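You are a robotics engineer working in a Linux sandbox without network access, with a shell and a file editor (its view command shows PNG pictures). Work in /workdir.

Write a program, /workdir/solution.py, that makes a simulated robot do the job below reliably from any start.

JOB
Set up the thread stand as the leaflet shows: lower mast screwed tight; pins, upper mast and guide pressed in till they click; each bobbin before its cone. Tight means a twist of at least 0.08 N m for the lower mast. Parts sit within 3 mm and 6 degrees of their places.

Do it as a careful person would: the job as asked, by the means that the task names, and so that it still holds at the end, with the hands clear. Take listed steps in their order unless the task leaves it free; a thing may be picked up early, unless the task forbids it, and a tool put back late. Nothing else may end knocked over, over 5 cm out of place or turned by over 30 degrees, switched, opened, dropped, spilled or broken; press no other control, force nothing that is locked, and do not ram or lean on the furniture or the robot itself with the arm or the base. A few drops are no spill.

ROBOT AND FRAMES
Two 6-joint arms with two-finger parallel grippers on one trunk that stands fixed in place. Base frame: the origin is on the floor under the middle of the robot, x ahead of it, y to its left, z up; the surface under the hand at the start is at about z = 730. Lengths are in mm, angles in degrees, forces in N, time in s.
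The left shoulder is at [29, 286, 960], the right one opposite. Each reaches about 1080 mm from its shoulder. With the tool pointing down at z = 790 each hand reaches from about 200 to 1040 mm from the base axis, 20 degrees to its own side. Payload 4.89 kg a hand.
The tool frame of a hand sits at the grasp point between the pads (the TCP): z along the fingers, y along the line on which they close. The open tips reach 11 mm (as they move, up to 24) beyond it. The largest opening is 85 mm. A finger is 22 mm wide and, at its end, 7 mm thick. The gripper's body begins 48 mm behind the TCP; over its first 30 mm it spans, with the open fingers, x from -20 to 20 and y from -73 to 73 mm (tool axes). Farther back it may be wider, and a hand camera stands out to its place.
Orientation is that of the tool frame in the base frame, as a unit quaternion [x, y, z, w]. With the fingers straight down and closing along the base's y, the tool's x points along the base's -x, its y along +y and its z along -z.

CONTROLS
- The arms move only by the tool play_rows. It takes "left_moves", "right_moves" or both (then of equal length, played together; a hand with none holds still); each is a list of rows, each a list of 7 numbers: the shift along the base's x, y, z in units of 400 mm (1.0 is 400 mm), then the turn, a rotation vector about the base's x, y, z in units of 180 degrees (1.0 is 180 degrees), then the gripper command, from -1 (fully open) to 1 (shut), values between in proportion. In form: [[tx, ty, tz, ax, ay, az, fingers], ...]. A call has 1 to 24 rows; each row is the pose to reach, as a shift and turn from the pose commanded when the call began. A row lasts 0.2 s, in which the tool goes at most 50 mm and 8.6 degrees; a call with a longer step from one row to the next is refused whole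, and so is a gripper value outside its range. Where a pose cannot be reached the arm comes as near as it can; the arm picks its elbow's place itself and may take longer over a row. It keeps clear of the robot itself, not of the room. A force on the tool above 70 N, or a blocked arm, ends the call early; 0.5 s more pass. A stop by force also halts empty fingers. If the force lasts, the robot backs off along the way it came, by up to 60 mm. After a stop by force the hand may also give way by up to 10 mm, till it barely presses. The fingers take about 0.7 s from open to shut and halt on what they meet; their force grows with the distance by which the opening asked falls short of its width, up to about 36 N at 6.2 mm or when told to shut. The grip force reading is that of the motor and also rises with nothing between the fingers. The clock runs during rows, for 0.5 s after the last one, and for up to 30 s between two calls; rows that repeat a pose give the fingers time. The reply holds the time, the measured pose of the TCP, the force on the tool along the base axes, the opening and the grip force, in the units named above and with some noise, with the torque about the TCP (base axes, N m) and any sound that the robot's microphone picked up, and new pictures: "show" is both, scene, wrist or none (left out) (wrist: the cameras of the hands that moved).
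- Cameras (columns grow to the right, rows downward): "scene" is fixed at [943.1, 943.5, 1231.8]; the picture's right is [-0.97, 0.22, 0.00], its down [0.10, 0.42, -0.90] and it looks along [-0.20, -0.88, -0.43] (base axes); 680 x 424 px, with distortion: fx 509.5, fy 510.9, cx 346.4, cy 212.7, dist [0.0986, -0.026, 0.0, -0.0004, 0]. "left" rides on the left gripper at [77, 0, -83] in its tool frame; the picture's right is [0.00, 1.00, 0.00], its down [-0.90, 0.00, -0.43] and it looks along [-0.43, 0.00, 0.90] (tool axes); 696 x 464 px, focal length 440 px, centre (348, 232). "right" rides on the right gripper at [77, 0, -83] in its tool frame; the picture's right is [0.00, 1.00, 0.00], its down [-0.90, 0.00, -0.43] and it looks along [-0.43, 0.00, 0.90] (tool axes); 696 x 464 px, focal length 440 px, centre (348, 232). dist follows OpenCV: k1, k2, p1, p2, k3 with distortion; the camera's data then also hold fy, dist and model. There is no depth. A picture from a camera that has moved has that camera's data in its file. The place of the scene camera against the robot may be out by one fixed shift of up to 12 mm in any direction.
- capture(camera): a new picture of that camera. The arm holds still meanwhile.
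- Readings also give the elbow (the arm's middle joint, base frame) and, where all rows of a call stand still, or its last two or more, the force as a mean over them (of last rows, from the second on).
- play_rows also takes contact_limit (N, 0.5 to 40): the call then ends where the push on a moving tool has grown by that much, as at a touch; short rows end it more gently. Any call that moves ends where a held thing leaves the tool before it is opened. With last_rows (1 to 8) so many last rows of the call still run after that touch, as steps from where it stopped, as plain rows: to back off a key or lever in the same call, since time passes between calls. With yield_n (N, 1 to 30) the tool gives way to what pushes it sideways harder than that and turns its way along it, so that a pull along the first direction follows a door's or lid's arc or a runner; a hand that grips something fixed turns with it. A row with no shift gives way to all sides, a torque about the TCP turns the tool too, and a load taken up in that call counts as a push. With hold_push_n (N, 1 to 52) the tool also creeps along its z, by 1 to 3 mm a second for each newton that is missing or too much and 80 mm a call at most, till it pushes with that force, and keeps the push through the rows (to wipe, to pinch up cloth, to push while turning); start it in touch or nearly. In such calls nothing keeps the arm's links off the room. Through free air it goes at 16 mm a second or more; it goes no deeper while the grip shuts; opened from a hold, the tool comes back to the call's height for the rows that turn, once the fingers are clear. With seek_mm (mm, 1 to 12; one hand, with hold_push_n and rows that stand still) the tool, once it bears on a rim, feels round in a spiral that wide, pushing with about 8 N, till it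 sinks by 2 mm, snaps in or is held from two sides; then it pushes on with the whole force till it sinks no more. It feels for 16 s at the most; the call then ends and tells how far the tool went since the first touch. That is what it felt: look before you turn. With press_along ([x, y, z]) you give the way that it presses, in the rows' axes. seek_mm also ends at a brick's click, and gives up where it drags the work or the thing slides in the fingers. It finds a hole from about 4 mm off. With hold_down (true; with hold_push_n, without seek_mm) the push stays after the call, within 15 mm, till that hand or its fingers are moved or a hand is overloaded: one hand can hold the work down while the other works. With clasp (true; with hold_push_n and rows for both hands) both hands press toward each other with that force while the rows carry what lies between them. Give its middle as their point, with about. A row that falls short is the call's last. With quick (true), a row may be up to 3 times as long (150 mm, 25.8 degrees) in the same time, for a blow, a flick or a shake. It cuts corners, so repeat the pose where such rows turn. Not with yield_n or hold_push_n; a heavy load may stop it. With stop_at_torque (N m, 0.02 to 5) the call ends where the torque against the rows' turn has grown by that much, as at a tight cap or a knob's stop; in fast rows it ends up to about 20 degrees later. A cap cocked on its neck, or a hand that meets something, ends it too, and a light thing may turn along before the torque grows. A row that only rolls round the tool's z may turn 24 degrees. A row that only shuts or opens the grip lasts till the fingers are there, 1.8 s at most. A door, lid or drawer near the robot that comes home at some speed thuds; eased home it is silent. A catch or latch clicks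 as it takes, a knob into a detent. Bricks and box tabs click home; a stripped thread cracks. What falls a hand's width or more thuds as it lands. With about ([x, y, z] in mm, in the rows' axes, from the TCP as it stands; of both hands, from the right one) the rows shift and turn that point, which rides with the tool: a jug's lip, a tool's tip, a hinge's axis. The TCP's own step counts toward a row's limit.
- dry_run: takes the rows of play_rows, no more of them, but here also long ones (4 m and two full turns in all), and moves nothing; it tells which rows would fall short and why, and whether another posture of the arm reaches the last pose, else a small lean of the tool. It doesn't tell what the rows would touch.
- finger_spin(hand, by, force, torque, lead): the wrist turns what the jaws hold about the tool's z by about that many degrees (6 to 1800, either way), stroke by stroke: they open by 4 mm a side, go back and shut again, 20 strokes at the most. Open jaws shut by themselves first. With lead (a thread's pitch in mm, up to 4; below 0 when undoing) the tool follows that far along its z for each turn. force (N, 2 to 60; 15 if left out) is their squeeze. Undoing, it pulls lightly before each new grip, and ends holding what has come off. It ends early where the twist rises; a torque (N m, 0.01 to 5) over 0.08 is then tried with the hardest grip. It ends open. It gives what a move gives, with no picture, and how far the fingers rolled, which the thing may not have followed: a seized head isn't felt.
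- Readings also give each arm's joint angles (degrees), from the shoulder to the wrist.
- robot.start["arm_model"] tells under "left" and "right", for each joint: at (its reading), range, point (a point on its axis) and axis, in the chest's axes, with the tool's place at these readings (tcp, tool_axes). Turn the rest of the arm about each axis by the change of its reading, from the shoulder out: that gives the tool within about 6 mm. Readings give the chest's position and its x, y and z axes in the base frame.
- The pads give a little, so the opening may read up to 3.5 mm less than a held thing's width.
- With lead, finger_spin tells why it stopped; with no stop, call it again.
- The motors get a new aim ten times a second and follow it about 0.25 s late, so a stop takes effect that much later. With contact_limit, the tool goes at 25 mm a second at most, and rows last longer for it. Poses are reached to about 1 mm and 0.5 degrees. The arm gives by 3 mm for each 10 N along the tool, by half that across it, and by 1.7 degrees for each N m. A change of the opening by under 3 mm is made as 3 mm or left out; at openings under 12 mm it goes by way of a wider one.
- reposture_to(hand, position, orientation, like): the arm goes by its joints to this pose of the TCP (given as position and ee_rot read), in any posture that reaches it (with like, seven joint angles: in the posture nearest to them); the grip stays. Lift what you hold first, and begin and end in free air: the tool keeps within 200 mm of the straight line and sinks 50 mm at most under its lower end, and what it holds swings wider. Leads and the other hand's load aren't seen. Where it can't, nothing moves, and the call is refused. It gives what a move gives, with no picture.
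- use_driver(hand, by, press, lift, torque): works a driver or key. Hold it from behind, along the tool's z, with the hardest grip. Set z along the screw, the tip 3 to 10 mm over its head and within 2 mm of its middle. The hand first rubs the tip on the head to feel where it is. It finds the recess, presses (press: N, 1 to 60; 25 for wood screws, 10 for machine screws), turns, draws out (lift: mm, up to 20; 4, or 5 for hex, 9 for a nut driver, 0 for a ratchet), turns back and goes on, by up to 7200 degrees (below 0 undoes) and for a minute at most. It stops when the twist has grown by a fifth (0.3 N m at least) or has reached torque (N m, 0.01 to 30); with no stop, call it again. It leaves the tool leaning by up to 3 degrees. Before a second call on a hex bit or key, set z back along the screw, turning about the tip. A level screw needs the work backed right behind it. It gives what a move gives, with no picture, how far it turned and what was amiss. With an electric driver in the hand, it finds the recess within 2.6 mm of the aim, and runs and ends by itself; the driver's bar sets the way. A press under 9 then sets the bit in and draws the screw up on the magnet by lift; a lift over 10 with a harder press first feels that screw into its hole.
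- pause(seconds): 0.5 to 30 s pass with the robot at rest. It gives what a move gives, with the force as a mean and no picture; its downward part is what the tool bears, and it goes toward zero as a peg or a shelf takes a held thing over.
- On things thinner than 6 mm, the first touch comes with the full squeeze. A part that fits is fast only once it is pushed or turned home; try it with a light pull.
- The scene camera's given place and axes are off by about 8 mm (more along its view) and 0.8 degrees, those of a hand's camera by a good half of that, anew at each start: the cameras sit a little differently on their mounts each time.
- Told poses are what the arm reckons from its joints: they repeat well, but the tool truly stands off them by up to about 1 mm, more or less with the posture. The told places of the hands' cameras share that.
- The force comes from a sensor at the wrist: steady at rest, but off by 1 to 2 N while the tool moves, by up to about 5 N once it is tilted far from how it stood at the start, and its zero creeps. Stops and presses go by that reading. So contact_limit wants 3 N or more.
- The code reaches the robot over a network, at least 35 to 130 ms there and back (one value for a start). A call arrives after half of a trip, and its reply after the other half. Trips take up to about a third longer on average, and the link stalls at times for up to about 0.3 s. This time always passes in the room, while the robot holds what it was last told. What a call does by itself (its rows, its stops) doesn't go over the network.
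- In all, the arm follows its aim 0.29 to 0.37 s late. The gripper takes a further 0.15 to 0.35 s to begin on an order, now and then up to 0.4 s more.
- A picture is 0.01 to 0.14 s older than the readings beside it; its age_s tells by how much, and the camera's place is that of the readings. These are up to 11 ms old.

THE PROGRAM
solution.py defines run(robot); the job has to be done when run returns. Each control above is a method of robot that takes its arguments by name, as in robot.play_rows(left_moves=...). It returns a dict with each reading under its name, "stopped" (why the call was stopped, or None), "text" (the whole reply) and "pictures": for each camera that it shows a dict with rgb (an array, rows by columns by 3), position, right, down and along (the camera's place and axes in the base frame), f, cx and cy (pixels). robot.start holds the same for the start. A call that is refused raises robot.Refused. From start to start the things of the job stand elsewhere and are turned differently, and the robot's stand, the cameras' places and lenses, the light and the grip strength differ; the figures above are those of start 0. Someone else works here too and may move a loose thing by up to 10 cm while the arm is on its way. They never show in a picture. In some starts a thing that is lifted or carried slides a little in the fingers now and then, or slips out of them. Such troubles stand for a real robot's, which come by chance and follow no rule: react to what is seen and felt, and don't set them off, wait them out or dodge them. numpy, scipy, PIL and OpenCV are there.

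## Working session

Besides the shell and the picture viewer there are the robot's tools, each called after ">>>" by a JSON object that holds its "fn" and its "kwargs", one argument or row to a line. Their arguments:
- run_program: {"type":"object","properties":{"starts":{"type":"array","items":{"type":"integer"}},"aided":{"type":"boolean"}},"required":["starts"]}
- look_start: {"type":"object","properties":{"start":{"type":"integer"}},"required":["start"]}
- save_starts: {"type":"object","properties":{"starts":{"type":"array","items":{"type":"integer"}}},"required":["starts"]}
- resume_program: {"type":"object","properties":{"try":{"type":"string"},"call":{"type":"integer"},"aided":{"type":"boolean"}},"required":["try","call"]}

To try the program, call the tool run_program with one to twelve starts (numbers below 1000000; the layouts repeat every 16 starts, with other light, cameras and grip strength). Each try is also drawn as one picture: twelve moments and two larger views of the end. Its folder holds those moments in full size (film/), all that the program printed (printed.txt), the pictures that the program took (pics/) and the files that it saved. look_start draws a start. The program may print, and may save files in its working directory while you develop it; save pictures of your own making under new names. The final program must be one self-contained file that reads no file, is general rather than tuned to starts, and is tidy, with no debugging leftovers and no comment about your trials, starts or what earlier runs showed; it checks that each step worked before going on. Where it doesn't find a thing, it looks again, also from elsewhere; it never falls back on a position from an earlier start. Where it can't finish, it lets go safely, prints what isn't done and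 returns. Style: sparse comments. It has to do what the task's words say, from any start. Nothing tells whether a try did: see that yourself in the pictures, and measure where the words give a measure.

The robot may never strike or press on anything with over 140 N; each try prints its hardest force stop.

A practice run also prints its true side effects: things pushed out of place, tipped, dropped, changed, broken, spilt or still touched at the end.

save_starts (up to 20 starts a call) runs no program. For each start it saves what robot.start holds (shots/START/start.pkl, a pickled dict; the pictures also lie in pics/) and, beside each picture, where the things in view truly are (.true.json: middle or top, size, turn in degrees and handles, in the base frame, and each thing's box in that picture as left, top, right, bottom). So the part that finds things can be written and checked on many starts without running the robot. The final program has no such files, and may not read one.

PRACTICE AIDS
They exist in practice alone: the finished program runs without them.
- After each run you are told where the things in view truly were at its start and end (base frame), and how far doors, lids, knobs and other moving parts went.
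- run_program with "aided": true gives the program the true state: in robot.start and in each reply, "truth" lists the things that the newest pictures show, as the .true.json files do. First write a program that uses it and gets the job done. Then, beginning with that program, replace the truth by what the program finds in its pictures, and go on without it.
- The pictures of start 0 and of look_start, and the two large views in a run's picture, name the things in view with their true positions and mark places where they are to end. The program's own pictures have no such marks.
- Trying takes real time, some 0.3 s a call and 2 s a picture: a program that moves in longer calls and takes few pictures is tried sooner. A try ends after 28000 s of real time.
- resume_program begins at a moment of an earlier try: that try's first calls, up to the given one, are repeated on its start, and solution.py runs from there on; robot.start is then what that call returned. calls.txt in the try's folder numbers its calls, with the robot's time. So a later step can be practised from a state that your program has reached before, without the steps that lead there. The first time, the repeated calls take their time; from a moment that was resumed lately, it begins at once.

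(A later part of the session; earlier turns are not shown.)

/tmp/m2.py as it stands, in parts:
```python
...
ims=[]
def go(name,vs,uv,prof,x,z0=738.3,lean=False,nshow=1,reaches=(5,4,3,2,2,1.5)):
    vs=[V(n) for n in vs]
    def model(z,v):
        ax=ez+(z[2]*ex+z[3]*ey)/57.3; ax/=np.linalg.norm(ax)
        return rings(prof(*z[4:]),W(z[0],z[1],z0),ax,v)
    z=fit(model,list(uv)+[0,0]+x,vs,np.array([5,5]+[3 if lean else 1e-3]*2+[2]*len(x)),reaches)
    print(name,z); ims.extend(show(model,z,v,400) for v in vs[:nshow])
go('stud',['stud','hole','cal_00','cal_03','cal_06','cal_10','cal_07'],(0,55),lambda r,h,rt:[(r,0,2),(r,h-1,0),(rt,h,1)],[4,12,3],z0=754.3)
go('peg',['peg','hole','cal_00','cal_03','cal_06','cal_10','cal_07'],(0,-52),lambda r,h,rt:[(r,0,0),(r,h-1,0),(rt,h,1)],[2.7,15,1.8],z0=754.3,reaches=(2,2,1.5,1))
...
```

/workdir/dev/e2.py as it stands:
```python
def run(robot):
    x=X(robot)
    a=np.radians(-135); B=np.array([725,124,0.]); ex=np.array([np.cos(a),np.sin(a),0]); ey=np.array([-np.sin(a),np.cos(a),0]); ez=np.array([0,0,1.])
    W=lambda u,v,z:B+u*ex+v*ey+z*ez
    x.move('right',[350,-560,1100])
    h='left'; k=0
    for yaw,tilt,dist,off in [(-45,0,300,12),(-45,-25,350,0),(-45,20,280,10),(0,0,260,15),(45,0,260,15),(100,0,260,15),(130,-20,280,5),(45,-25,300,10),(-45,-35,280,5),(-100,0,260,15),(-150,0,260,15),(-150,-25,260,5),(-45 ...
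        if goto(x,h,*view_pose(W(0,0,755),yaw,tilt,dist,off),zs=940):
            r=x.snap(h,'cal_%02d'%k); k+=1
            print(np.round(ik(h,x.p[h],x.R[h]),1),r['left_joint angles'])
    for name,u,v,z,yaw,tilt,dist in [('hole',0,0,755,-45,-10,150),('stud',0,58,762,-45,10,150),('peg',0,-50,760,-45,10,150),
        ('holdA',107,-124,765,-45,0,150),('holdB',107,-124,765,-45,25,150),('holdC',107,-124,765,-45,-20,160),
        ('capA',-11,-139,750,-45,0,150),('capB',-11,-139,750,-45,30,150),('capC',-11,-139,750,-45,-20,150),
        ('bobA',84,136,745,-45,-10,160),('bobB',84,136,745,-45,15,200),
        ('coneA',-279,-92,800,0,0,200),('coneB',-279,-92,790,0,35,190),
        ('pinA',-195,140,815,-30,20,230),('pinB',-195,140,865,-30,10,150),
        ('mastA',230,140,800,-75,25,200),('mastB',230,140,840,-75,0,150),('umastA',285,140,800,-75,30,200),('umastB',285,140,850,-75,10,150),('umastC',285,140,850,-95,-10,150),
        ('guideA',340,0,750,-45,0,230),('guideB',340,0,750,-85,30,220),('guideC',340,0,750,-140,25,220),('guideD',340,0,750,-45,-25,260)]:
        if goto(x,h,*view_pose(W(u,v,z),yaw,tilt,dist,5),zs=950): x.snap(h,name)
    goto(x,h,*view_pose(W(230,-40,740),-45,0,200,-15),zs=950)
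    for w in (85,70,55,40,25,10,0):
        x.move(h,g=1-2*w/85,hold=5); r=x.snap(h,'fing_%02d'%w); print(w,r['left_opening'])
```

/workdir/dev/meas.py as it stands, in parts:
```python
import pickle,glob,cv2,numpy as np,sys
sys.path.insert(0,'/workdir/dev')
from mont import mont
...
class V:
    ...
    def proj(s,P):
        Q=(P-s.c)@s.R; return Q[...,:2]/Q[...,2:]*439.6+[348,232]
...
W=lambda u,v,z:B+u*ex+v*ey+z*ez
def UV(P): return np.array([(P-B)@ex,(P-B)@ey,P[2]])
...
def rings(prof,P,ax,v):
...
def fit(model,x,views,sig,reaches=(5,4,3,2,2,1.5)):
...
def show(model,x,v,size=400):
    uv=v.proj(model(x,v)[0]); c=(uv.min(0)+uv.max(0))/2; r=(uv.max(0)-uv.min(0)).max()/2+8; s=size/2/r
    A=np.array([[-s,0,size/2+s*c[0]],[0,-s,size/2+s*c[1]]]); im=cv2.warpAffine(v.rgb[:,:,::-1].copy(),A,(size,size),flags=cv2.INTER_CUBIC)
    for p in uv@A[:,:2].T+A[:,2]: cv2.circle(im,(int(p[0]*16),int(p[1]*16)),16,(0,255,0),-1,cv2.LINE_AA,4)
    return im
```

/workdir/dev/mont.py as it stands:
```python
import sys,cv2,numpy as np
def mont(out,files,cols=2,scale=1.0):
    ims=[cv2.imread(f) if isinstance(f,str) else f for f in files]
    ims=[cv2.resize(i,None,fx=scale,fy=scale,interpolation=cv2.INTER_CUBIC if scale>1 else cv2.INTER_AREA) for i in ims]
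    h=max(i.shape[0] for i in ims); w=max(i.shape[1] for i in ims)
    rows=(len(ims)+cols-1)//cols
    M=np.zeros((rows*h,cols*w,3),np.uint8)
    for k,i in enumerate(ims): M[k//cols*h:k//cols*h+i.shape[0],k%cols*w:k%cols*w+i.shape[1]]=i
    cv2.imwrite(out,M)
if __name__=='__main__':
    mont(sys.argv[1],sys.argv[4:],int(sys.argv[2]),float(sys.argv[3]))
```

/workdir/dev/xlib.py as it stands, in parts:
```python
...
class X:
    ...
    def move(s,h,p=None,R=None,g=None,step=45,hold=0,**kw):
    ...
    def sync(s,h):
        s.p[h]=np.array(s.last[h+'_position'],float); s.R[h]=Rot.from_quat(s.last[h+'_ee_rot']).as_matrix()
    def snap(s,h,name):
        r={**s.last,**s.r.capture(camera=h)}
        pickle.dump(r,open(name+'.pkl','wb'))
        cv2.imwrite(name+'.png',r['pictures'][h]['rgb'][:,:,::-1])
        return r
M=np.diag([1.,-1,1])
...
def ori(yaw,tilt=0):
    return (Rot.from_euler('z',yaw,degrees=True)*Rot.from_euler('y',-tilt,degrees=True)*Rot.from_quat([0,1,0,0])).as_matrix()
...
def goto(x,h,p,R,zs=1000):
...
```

View /tmp/a.png

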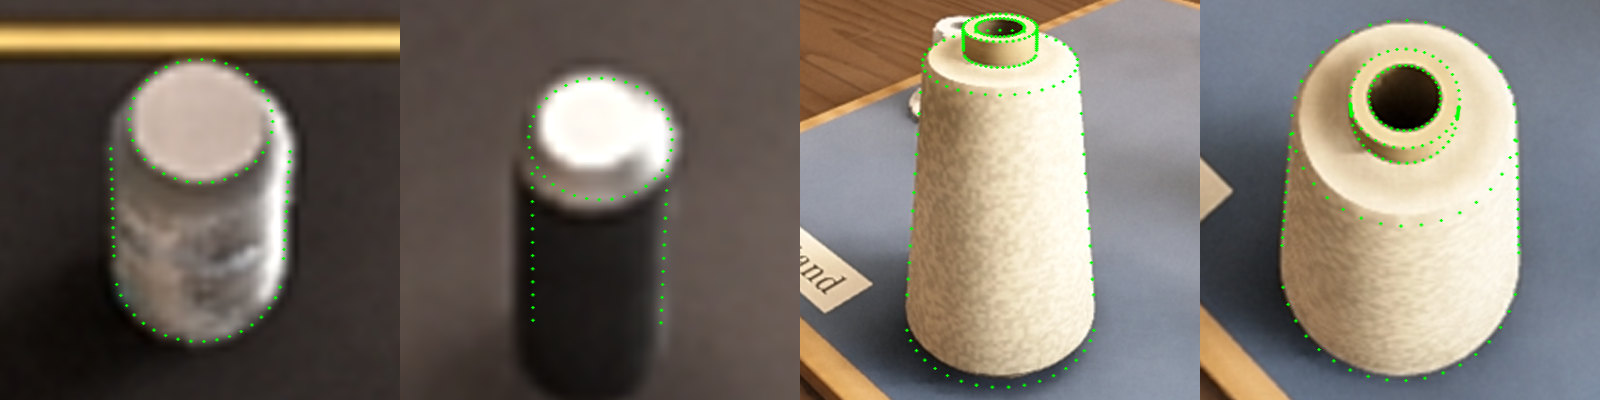

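View /tmp/b.png

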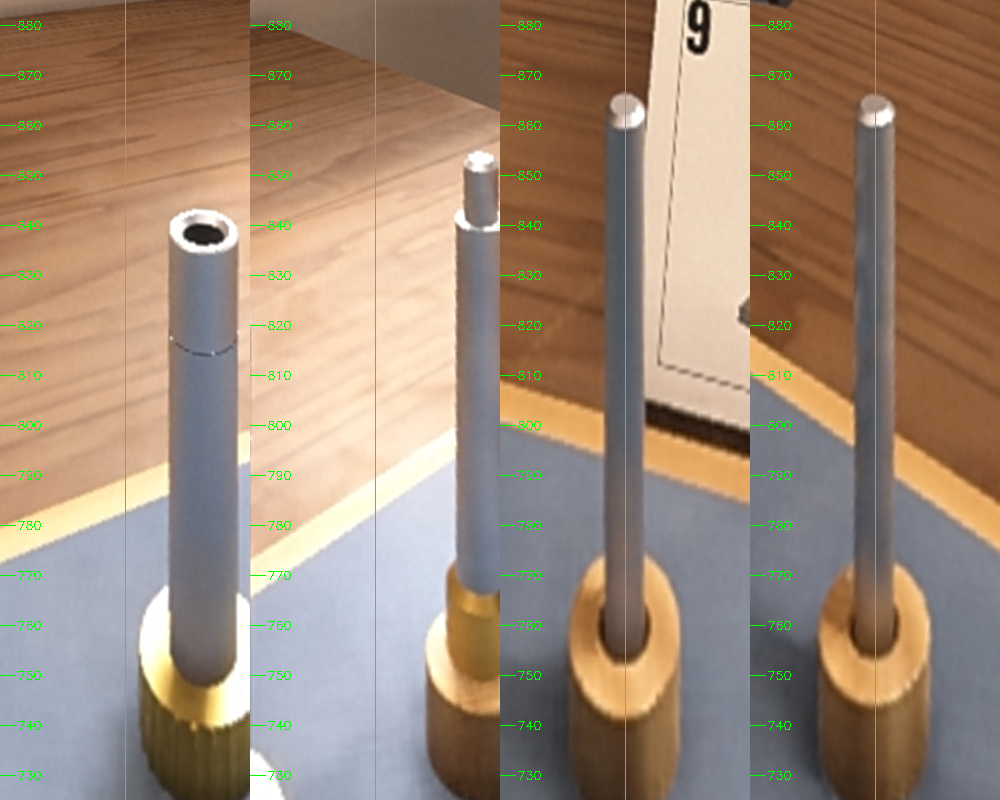

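```bash
cd /workdir; cat > /tmp/m3.py <<'E'
exec(open('/tmp/m2.py').read().split("go('stud'")[0])
go('mast',['umastA','mastA','umastB','umastC','mastB'],(275,135),lambda R,t,r,h,rh:[(R,0,2),(R,t,2),(r,t+4,0),(r,h,1),(rh,h-1,1)],[12.5,16,7,99,4.5],lean=True,nshow=2,reaches=(4,3,2,2,1.5))
go('umast',['umastA','mastA','umastC','guideA','guideB'],(330.4,125.5),lambda R,t,rc,hc,r,h,rs,hs:[(R,t,2),(rc,t+3,0),(rc,hc,2),(r,hc+4,0),(r,h,2),(rs,h+1,0),(rs,hs,2)],[11,19,7,32,5,103,3.3,113],lean=True,nshow=1,reaches=(4,3,2,2,1.5))
go('pin',['pinA','cal_11'],(-195,140),lambda R,t,r,h,rt:[(R,0,2),(R,t,2),(r,t+4,0),(r,h-1.5,0),(rt,h,1)],[11,20,4,126,2.7],nshow=1,reaches=(3,2,2,1.5))
vs=[V(n) for n in('guideA','guideB','guideC','guideD')]
def gm(z,v):
    a=np.radians(z[2]); e=np.cos(a)*ex+np.sin(a)*ey; f=np.cross(ez,e); C=W(z[0],z[1],738.3); P=[];T=[]
    for k in(-1,0,1):
        p,t=rings([(z[4],z[6],3),(z[5],z[6],1)],C+k*z[3]*e,ez,v); P.append(p);T.append(t)
    p,t=rings([(z[8],z[10],0),(z[8],z[9],1)],C+z[7]*f,ez,v); P.append(p);T.append(t)
    return np.vstack(P),np.vstack(T)
z=fit(gm,[365.7,-5.5,-19.8,80,8.5,4.3,4,55,8,17,1],vs,np.array([3]*10+[.001]),(4,3,2,2,1.5)); print('guide',z); ims+=[show(gm,z,v,400) for v in vs[:3]]
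ims.append(cv2.resize(vs[2].rgb[::-1,::-1,::-1][180:280,230:400],None,fx=2.35,fy=2.35,interpolation=cv2.INTER_CUBIC))
mont('/tmp/a.png',ims,4)
# mosaic
acc=0;wt=0
A,Z=np.meshgrid(np.arange(-520,520,.7),np.arange(330,-230,-.7)); Q=W(0,0,738.3)+A[...,None]*ex+Z[...,None]*ey
best=np.zeros(A.shape); out=np.zeros(A.shape+(3,),'u1')
for f in glob.glob(d+'*.pkl'):
    v=V(f.split('/')[-1][:-4])
    if 'fing' in f: continue
    uv=v.proj(Q).astype('f4'); r=Q-v.c; L=np.linalg.norm(r,axis=2); w=-r[...,2]/L*(r@v.R[:,2]>0)*(uv[...,0]>0)*(uv[...,0]<695)*(uv[...,1]>0)*((uv[...,1]<310)|((uv[...,1]<463)&(abs(uv[...,0]-348)<140)))
    m=w>best; out[m]=cv2.remap(v.rgb[:,:,::-1].copy(),uv[...,0],uv[...,1],cv2.INTER_LINEAR)[m]; best[m]=w[m]
for u in range(-500,501,50): cv2.putText(out,'|%d'%u,(int((u+520)/.7)-2,12),0,0.4,(0,255,0))
for u in range(-200,301,50): cv2.putText(out,'-%+d'%u,(0,int((330-u)/.7)+4),0,0.4,(0,255,0))
cv2.imwrite('/tmp/b.png',out)
E
python3 /tmp/m3.py
```

```text
mast [274.94 135.17   0.05   0.06  12.67  15.66   6.84  99.89   4.06]
umast [329.92 125.21  -0.07  -0.02  10.93  17.44   6.82  31.68   4.9  103.74   3.39 114.62]
pin [-195.27  139.96   -0.     -0.     10.89   20.78    3.9   126.      2.76]
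guide [365.84  -5.4  -19.88  80.08   8.89   4.17   3.01  53.86   8.27   4.26   1.  ]
```

View /tmp/a.png

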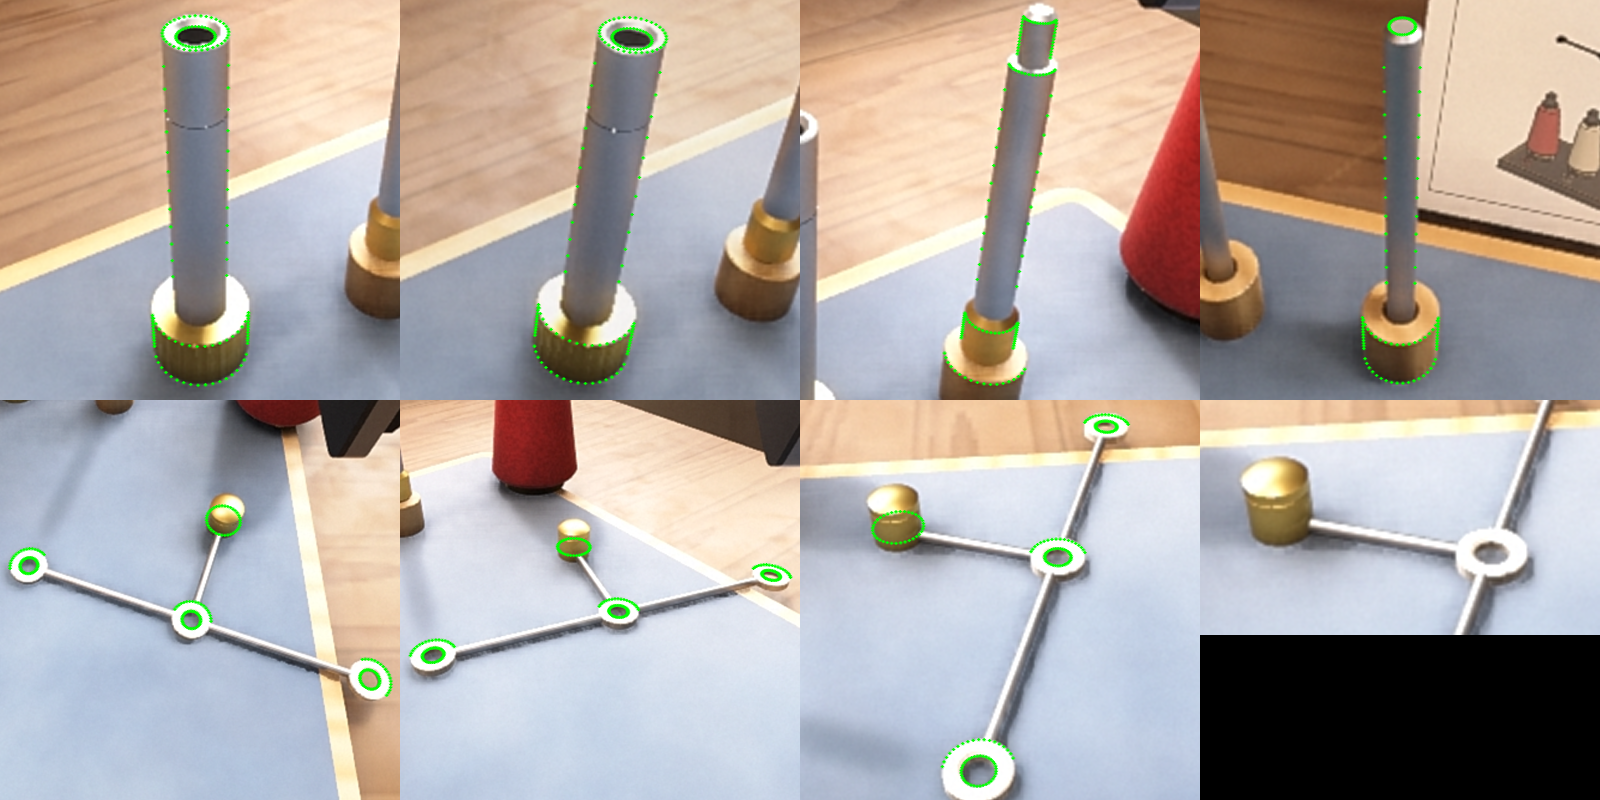

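View /tmp/b.png

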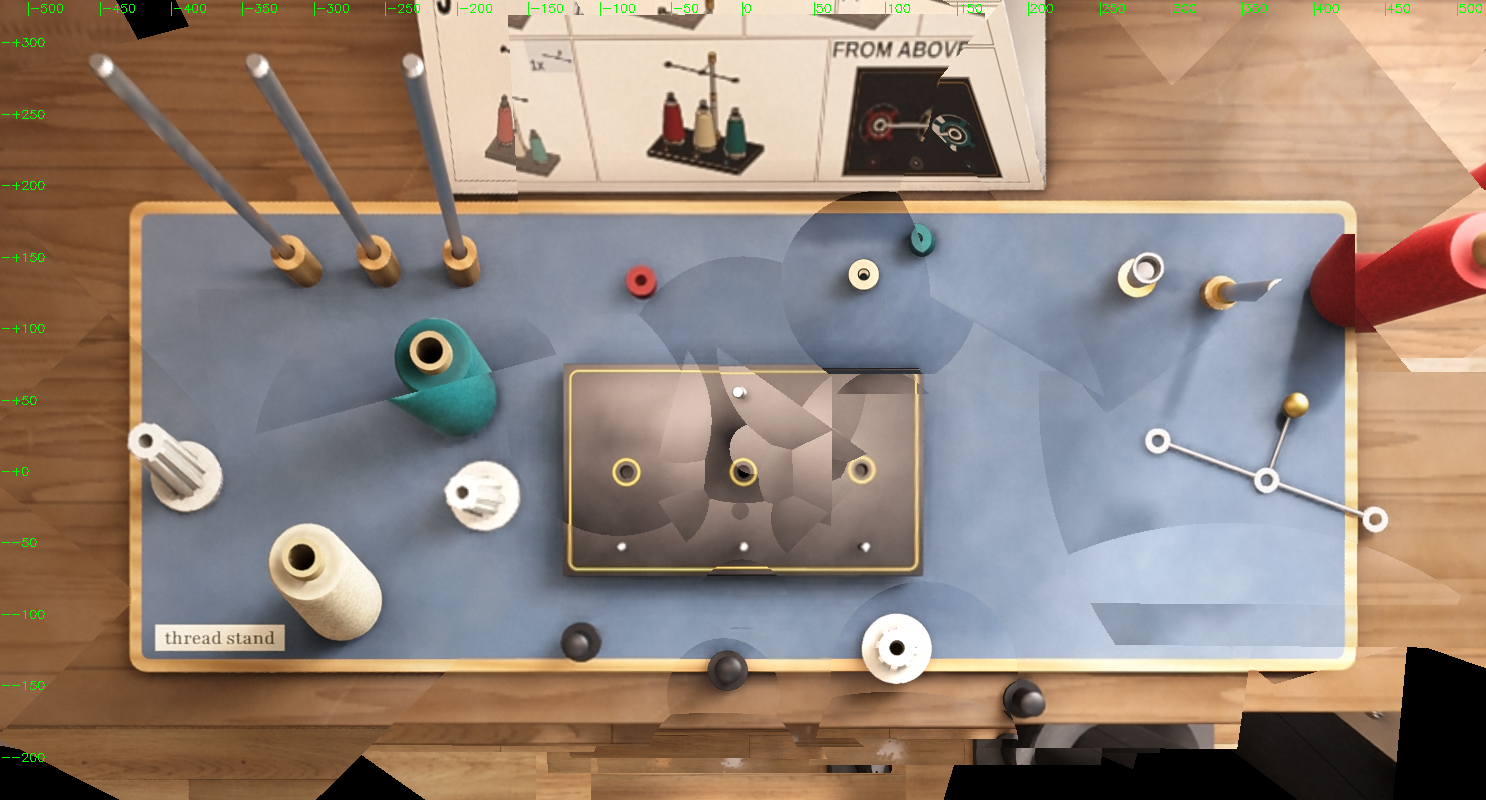

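```bash
cd /workdir
cat > /tmp/m4.py <<'E'
import sys; sys.path.insert(0,'/workdir/dev')
from meas import *
o=[]
for w in (85,55,25,0):
    v=V('fing_%02d'%w)
    Y,Z=np.meshgrid(np.arange(-80,80,.2),np.arange(-45,40,.2))
    Q=v.pt+(np.stack([np.full(Y.shape,11.),Y,Z],-1))@v.Rt.T; uv=v.proj(Q).astype('f4')
    im=cv2.remap((255*(v.rgb[:,:,::-1]/255.)**.5).astype('u1'),uv[...,0],uv[...,1],cv2.INTER_CUBIC)
    for y in range(-80,81,10): cv2.line(im,((y+80)*5,0),((y+80)*5,8 if y else 425),(0,255,0))
    for z in range(-40,41,10): cv2.line(im,(0,(z+45)*5),(10,(z+45)*5),(0,255,0)); cv2.putText(im,str(z),(12,(z+45)*5+4),0,0.4,(0,255,0))
    ww=v.r['left_opening']; tip=24-57.15*(1-np.cos(np.arcsin(ww/2/57.15-.103)))
    for s in(-1,1): cv2.circle(im,(int((s*ww/2+80)*5),int((tip+45)*5)),2,(0,0,255),-1)
    o.append(im)
mont('/tmp/a.png',o,2)
E
python3 /tmp/m4.py
```

```text
(no output)
```

View /tmp/a.png

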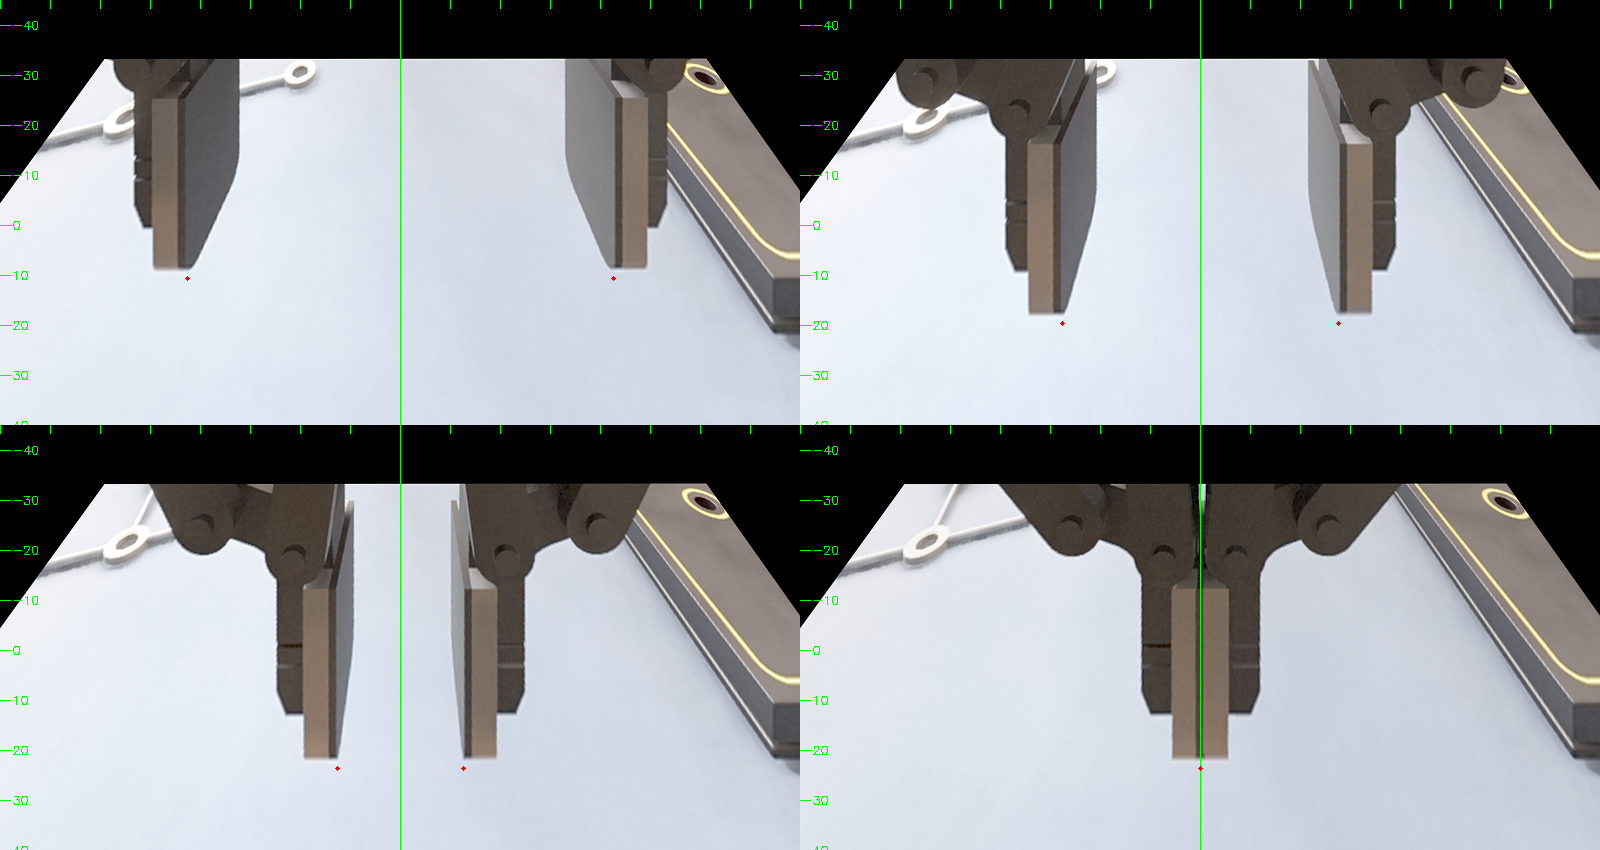

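```bash
cd /workdir && cat >> dev/xlib.py <<'E'
a_=np.radians(-135.02); B=np.array([724.41,123.88,0.]); ex=np.array([np.cos(a_),np.sin(a_),0]); ey=np.array([-np.sin(a_),np.cos(a_),0]); ez=np.array([0,0,1.])
W=lambda u,v,z:B+u*ex+v*ey+z*ez
def tip(w): return 24-57.15*(1-np.cos(np.arcsin(w/2/57.15-.103)))
G=lambda w:1-2*w/85
def brief(tag,r,h='left',full=False):
    P=np.array(r[h+'_position']); extra=[l for l in r['text'].split('\n') if not l.startswith(('left_','right_','chest','time_s','left joints','right joints'))]
    print(tag,'t',r['time_s'],'uvz',np.round([(P-B)@ex,(P-B)@ey,P[2]],1),'F',r[h+'_ft_force'],'T',r[h+'_ft_torque'],'w',r[h+'_opening'],r[h+'_gripper_force'],'|',r['stopped'],extra)
def raw(x,h,d,n=1,hold=0,rv=(0,0,0),**kw):
    rows=[[float(v) for v in list(np.array(d)*(i+1)/n/400)+list(np.array(rv)*(i+1)/n/180)+[x.g[h]]] for i in range(n)]; rows+=[rows[-1]]*hold
    x.last=x.r.play_rows(**{h+'_moves':rows},**kw); x.sync(h); return x.last
E
cat > dev/e3.py <<'E'
def run(robot):
    x=X(robot); h='left'
    x.move('right',[350,-560,1100])
    R=ori(-45); x.g[h]=G(36)
    goto(x,h,W(275,135,880),R); brief('above',x.last); x.snap(h,'m0')
    brief('down',x.move(h,W(275,135,832),hold=1))
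    brief('grip',x.move(h,g=1))
    brief('lift',x.move(h,W(275,135,880))); x.snap(h,'m1')
    x.move(h,W(0,54,880)); brief('hover',x.move(h,W(0,54,832+16+13.5+4),hold=1)); x.snap(h,'m2')
    brief('touch',raw(x,h,[0,0,-20],10,contact_limit=5)); x.snap(h,'m3')
    brief('pause',robot.pause(seconds=0.5))
    brief('turn',raw(x,h,[0,0,0],10,rv=[0,0,-120],hold_push_n=5)); x.snap(h,'m4')
    for i in range(3):
        x.last=robot.finger_spin(hand=h,by=1800,force=20,torque=0.16,lead=1.25); brief('spin',x.last); x.snap(h,'m5_%d'%i)
        if x.last['stopped'] or 'twist' in x.last['text']: break
    print(x.last.keys())
    x.sync(h); x.g[h]=G(36); x.move(h,hold=3); x.move(h,x.p[h]+[0,0,70]); x.snap(h,'m6')
    # pin
    R=ori(-15,25); x.g[h]=G(28); P=W(-195,140,864.3-16)-R[:,2]*8
    goto(x,h,P+[0,0,45],R,zs=940); x.snap(h,'p0'); brief('pdown',x.move(h,P,hold=1)); brief('grip',x.move(h,g=1))
    brief('lift',x.move(h,P+[0,0,60],step=15)); x.snap(h,'p1')
    x.move(h,P+[0,0,125]); Q=P+W(80,0,0)-W(-195,140,0)
    x.move(h,Q+[0,0,125]); brief('hover',x.move(h,Q+[0,0,16+4],hold=1)); x.snap(h,'p2')
    for lim in (5,12,20,28):
        brief('push%d'%lim,raw(x,h,[0,0,-25],12,contact_limit=lim)); brief('pause',robot.pause(seconds=0.5)); x.snap(h,'p3_%d'%lim)
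        if 'click' in x.last['text']: break
        raw(x,h,[0,0,1])
    x.g[h]=G(28); brief('open',x.move(h,hold=3)); x.move(h,x.p[h]+[0,0,60]); x.snap(h,'p4')
E
cat dev/xlib.py dev/e3.py > solution.py
```

```text
(no output)
```

>>> {"fn": "run_program", "kwargs": {
  "starts": [0]
}}

```text
start 0: the program ran to its end; ended at 155 s after 54 calls; force stops 0; side effects: none; picture: runs/006_start0/film.png
truly, at the start (base frame, mm): stand base middle [725.0, 124.0, 754.0], turned -135.0 degrees; cone holder middle [840.0, 263.0, 759.0], turned -131.0 degrees; red thread cone middle [515.0, -262.0, 786.0], turned -139.0 degrees; spool cap middle [471.0, 97.0, 740.0], turned -7.0 degrees; red wound bobbin middle [866.0, 81.0, 745.0], turned -135.0 degrees; cone holder middle [996.0, 401.0, 759.0], turned 120.0 degrees; cream thread cone middle [857.0, 386.0, 786.0], turned -113.0 degrees; spool cap middle [634.0, 230.0, 749.0], turned -163.0 degrees; cream wound bobbin middle [762.0, -32.0, 745.0], turned -150.0 degrees; cone holder middle [561.0, 136.0, 759.0], turned -40.0 degrees; teal thread cone middle [899.0, 227.0, 786.0], turned 45.0 degrees; spool cap middle [721.0, 288.0, 749.0], turned -56.0 degrees; teal wound bobbin middle [750.0, -78.0, 745.0], turned -18.0 degrees; spool pin middle [1040.0, 240.0, 802.0], turned -135.0 degrees; spool pin middle [1001.0, 201.0, 802.0], turned -135.0 degrees; spool pin middle [962.0, 162.0, 802.0], turned -135.0 degrees
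truly, at the end (base frame, mm): stand base middle [725.0, 124.0, 754.0], turned -135.0 degrees; cone holder middle [840.0, 263.0, 759.0], turned -131.0 degrees; red thread cone middle [515.0, -262.0, 786.0], turned -139.0 degrees; spool cap middle [471.0, 97.0, 740.0], turned -7.0 degrees; red wound bobbin middle [866.0, 81.0, 745.0], turned -135.0 degrees; cone holder middle [996.0, 401.0, 759.0], turned 120.0 degrees; cream thread cone middle [857.0, 386.0, 786.0], turned -113.0 degrees; spool cap middle [634.0, 230.0, 749.0], turned -163.0 degrees; cream wound bobbin middle [762.0, -32.0, 745.0], turned -150.0 degrees; cone holder middle [561.0, 136.0, 759.0], turned -40.0 degrees; teal thread cone middle [899.0, 227.0, 786.0], turned 45.0 degrees; spool cap middle [721.0, 288.0, 749.0], turned -56.0 degrees; teal wound bobbin middle [749.0, -78.0, 745.0], turned -18.0 degrees; spool pin middle [1039.0, 240.0, 802.0], turned -135.0 degrees; spool pin middle [1001.0, 201.0, 802.0], turned -135.0 degrees; spool pin middle [668.0, 67.0, 806.0], turned -135.0 degrees

grip t 128.6 uvz [-193.1  137.4  855.6] F [0.0, -0.5, 0.5] T [0.08, -0.01, 0.06] w 8.0 35.7 | None []
lift t 130.1 uvz [-192.7  137.2  915.4] F [0.0, -0.1, -0.1] T [0.01, -0.04, 0.02] w 8.0 35.9 | None []
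hover t 134.9 uvz [ 82.   -3.1 875.7] F [0.2, -0.5, 0.3] T [0.07, 0.02, 0.06] w 8.0 36.1 | None []
push5 t 137.1 uvz [ 81.8  -2.8 865.3] F [0.4, -0.6, -2.2] T [0.02, -0.04, 0.06] w 8.0 35.7 | stopped in row 8 (left hand): the force on the tool changed by as much as was asked; the commanded pose now lies on the row's line, as far along as the tool got ["stopped in row 8 (left hand): the force on the tool changed by as much as was asked; the commanded pose now lies on the row's line, as far along as the tool got"]
pause t 138.2 uvz [ 81.7  -2.6 866.2] F [-0.2, -0.7, -2.2] T [0.08, 0.01, 0.07] w 8.0 35.6 | None []
push12 t 141.2 uvz [ 81.7  -2.5 861.3] F [1.0, -0.8, -5.0] T [0.05, -0.08, 0.07] w 8.0 35.6 | stopped in row 7 (left hand): the force on the tool changed by as much as was asked; the commanded pose now lies on the row's line, as far along as the tool got ["stopped in row 7 (left hand): the force on the tool changed by as much as was asked; the commanded pose now lies on the row's line, as far along as the tool got"]
pause t 142.2 uvz [ 81.7  -2.3 861.3] F [0.1, -0.3, -6.6] T [0.07, 0.01, 0.07] w 8.0 35.5 | None []
push20 t 145.7 uvz [ 81.8  -1.8 859.4] F [1.6, -0.4, 0.3] T [-0.03, -0.26, 0.04] w 8.0 35.6 | stopped in row 10 (left hand): the force on the tool changed by as much as was asked; the commanded pose now lies on the row's line, as far along as the tool got ['heard: snap', "stopped in row 10 (left hand): the force on the tool changed by as much as was asked; the commanded pose now lies on the row's line, as far along as the tool got"]
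pause t 146.8 uvz [ 82.1  -2.3 859.5] F [2.0, -0.1, 0.7] T [-0.05, -0.28, 0.03] w 8.0 36.3 | None []
push28 t 150.2 uvz [ 81.2  -1.7 858.8] F [1.7, -0.8, 2.2] T [0.08, -0.16, 0.06] w 8.0 36.3 | stopped in row 9 (left hand): the force on the tool changed by as much as was asked; the commanded pose now lies on the row's line, as far along as the tool got ["stopped in row 9 (left hand): the force on the tool changed by as much as was asked; the commanded pose now lies on the row's line, as far along as the tool got"]
pause t 151.3 uvz [ 81.6  -2.5 859.2] F [2.0, -0.9, 0.9] T [0.08, -0.21, 0.06] w 8.0 35.8 | None []
open t 154.2 uvz [ 81.7  -2.5 859.7] F [0.3, -0.1, 0.7] T [0.03, 0.02, 0.02] w 27.6 0.0 | None []
```

```bash
cd /workdir; d=$(ls -d runs/*|tail -1); cut -c1-420 $d/printed.txt | head -17; python3 dev/mont.py /tmp/a.png 4 0.6 $d/m?.png $d/m5_0.png $d/p[0-9]*.png
```

```text
above t 6.8 uvz [275.1 135.2 880.2] F [-0.2, -0.1, 0.3] T [0.03, -0.03, 0.0] w 35.6 0.0 | None []
down t 8.2 uvz [275.  134.8 832.4] F [0.3, 0.5, 0.6] T [-0.06, 0.04, 0.01] w 35.6 0.0 | None []
grip t 9.5 uvz [275.  134.8 832.4] F [0.5, 0.8, 0.5] T [-0.06, 0.03, 0.01] w 14.0 35.4 | None []
lift t 10.7 uvz [275.5 134.6 880. ] F [0.0, -0.1, -1.6] T [0.03, 0.0, -0.02] w 14.0 35.4 | None []
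hover t 14.0 uvz [-3.000e-01  5.390e+01  8.658e+02] F [-0.3, 0.2, -0.8] T [-0.01, -0.04, 0.0] w 14.0 35.7 | None []
touch t 16.2 uvz [-5.000e-01  5.380e+01  8.542e+02] F [-0.4, 0.3, 0.5] T [-0.01, -0.03, -0.01] w 14.0 35.5 | stopped in row 8 (left hand): the force on the tool changed by as much as was asked; the commanded pose now lies on the row's line, as far along as the tool got ["stopped in row 8 (left hand): the force on the tool changed by as much as was asked; the commanded pose now lies on the row's line, as far along as 
pause t 17.3 uvz [-5.000e-01  5.380e+01  8.542e+02] F [-0.4, 0.4, 0.4] T [-0.05, -0.03, 0.01] w 14.0 35.9 | None []
turn t 20.0 uvz [ -0.9  54.9 853.9] F [2.4, -0.9, 3.7] T [-0.01, 0.02, 0.02] w 14.0 36.0 | None []
spin t 82.4 uvz [-3.000e-01  5.400e+01  8.514e+02] F [0.1, 0.2, 0.3] T [-0.01, 0.02, -0.01] w 22.0 0.2 | None ['fingers rolled: 900.0', 'strokes: 6']
spin t 118.0 uvz [-7.000e-01  5.430e+01  8.515e+02] F [0.0, -0.1, 0.3] T [0.03, -0.01, 0.0] w 22.0 0.1 | the twist at the wrist rose to the torque asked for ['fingers rolled: 199.0', 'strokes: 4', 'stopped: the twist at the wrist rose to the torque asked for']
dict_keys(['stopped', 'text', 'time_s', 'left_position', 'left_ee_rot', 'left_ft_force', 'left_mean force', 'left_ft_torque', 'left_opening', 'left_gripper_force', 'left_joint angles', 'left_elbow', 'right_position', 'right_ee_rot', 'right_ft_force', 'right_mean force', 'right_ft_torque', 'right_opening', 'right_gripper_force', 'right_joint angles', 'right_elbow', 'chest position', 'chest axes', 'fingers rolled', 'st
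pdown t 127.0 uvz [-193.   137.3  856. ] F [0.2, -0.1, 0.6] T [0.03, 0.02, 0.04] w 28.0 0.1 | None []
grip t 128.6 uvz [-193.1  137.4  855.6] F [0.0, -0.5, 0.5] T [0.08, -0.01, 0.06] w 8.0 35.7 | None []
lift t 130.1 uvz [-192.7  137.2  915.4] F [0.0, -0.1, -0.1] T [0.01, -0.04, 0.02] w 8.0 35.9 | None []
hover t 134.9 uvz [ 82.   -3.1 875.7] F [0.2, -0.5, 0.3] T [0.07, 0.02, 0.06] w 8.0 36.1 | None []
push5 t 137.1 uvz [ 81.8  -2.8 865.3] F [0.4, -0.6, -2.2] T [0.02, -0.04, 0.06] w 8.0 35.7 | stopped in row 8 (left hand): the force on the tool changed by as much as was asked; the commanded pose now lies on the row's line, as far along as the tool got ["stopped in row 8 (left hand): the force on the tool changed by as much as was asked; the commanded pose now lies on the row's line, as far along as the tool got"]
pause t 138.2 uvz [ 81.7  -2.6 866.2] F [-0.2, -0.7, -2.2] T [0.08, 0.01, 0.07] w 8.0 35.6 | None []
```

View /tmp/a.png

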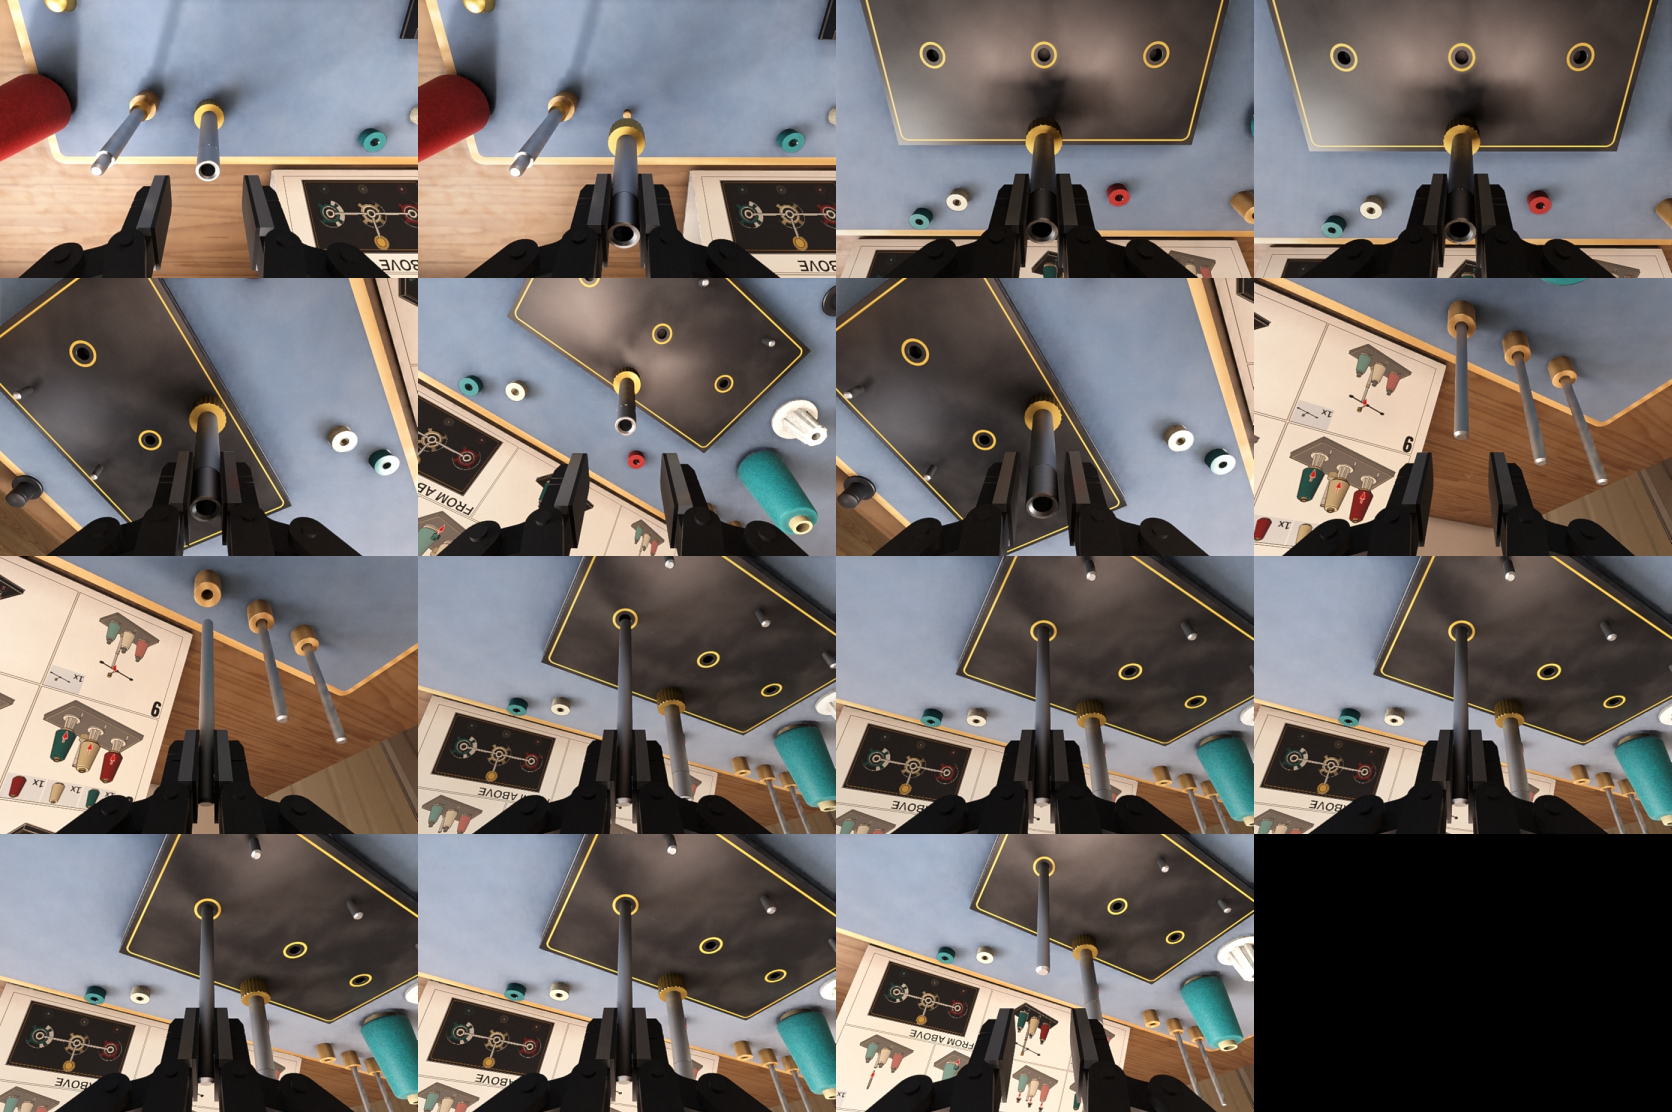

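```bash
cd /workdir && cat > /tmp/t.py <<'E'
import sys; sys.path.insert(0,'dev')
from meas import *
r=pickle.load(open('runs/002_start0/leaf_all.pkl','rb'))['pictures']['right']; R=np.c_[r['right'],r['down'],r['along']]
for x,y,u in((743,52,210),(691,466,210),(152,461,-210)):
    uv=np.array([695-x/1.2,463-y/1.2]); d_=R@np.r_[(uv-[348,232])/439.6,1]; c=r['position']; t=(u-(c-B)@ex)/(d_@ex); print(UV(c+t*d_))
# shelf corners from scene cameras
def ray(s,uv):
    c=pickle.load(open(f'shots/{s}/start.pkl','rb'))['pictures']['scene']; q=(np.array(uv)-[c['cx'],c['cy']])/c['f']; p=q.copy()
    for i in range(5): r2=p@p; p=q/(1+c['dist'][0]*r2+c['dist'][1]*r2*r2)
    v=np.c_[c['right'],c['down'],c['along']]@np.r_[p,1]; return c['position'],v/np.linalg.norm(v)
def tr(o):
    A=0;b=0
    for s,uv in o:
        c,r=ray(s,uv); M=np.eye(3)-np.outer(r,r); A=A+M; b=b+M@c
    return np.linalg.solve(A,b)
print('shelf left front top',tr([(4,(433,241)),(7,(1163-680,690-424)),(1,(1213-680,262)),(12,(532,249)),(15,(1244-680,711-424))]))
print('shelf left front bottom',tr([(4,(433,258)),(7,(1163-680,714-424)),(1,(1211-680,301)),(12,(532,287)),(15,(1242-680,753-424))]))
print('shelf right front top',tr([(0,(478,120)),(8,(482,98)),(5,(1138-680,108)),(13,(1144-680,168)),(10,(454,583-424))]))
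E
python3 /tmp/t.py
```

```text
[210.   347.02 996.6 ]
[210.   189.96 748.27]
[-210.    197.31  728.93]
shelf left front top [165.67 547.06 798.87]
shelf left front bottom [159.47 555.78 744.73]
shelf right front top [ 143.27 -583.2   780.5 ]
```

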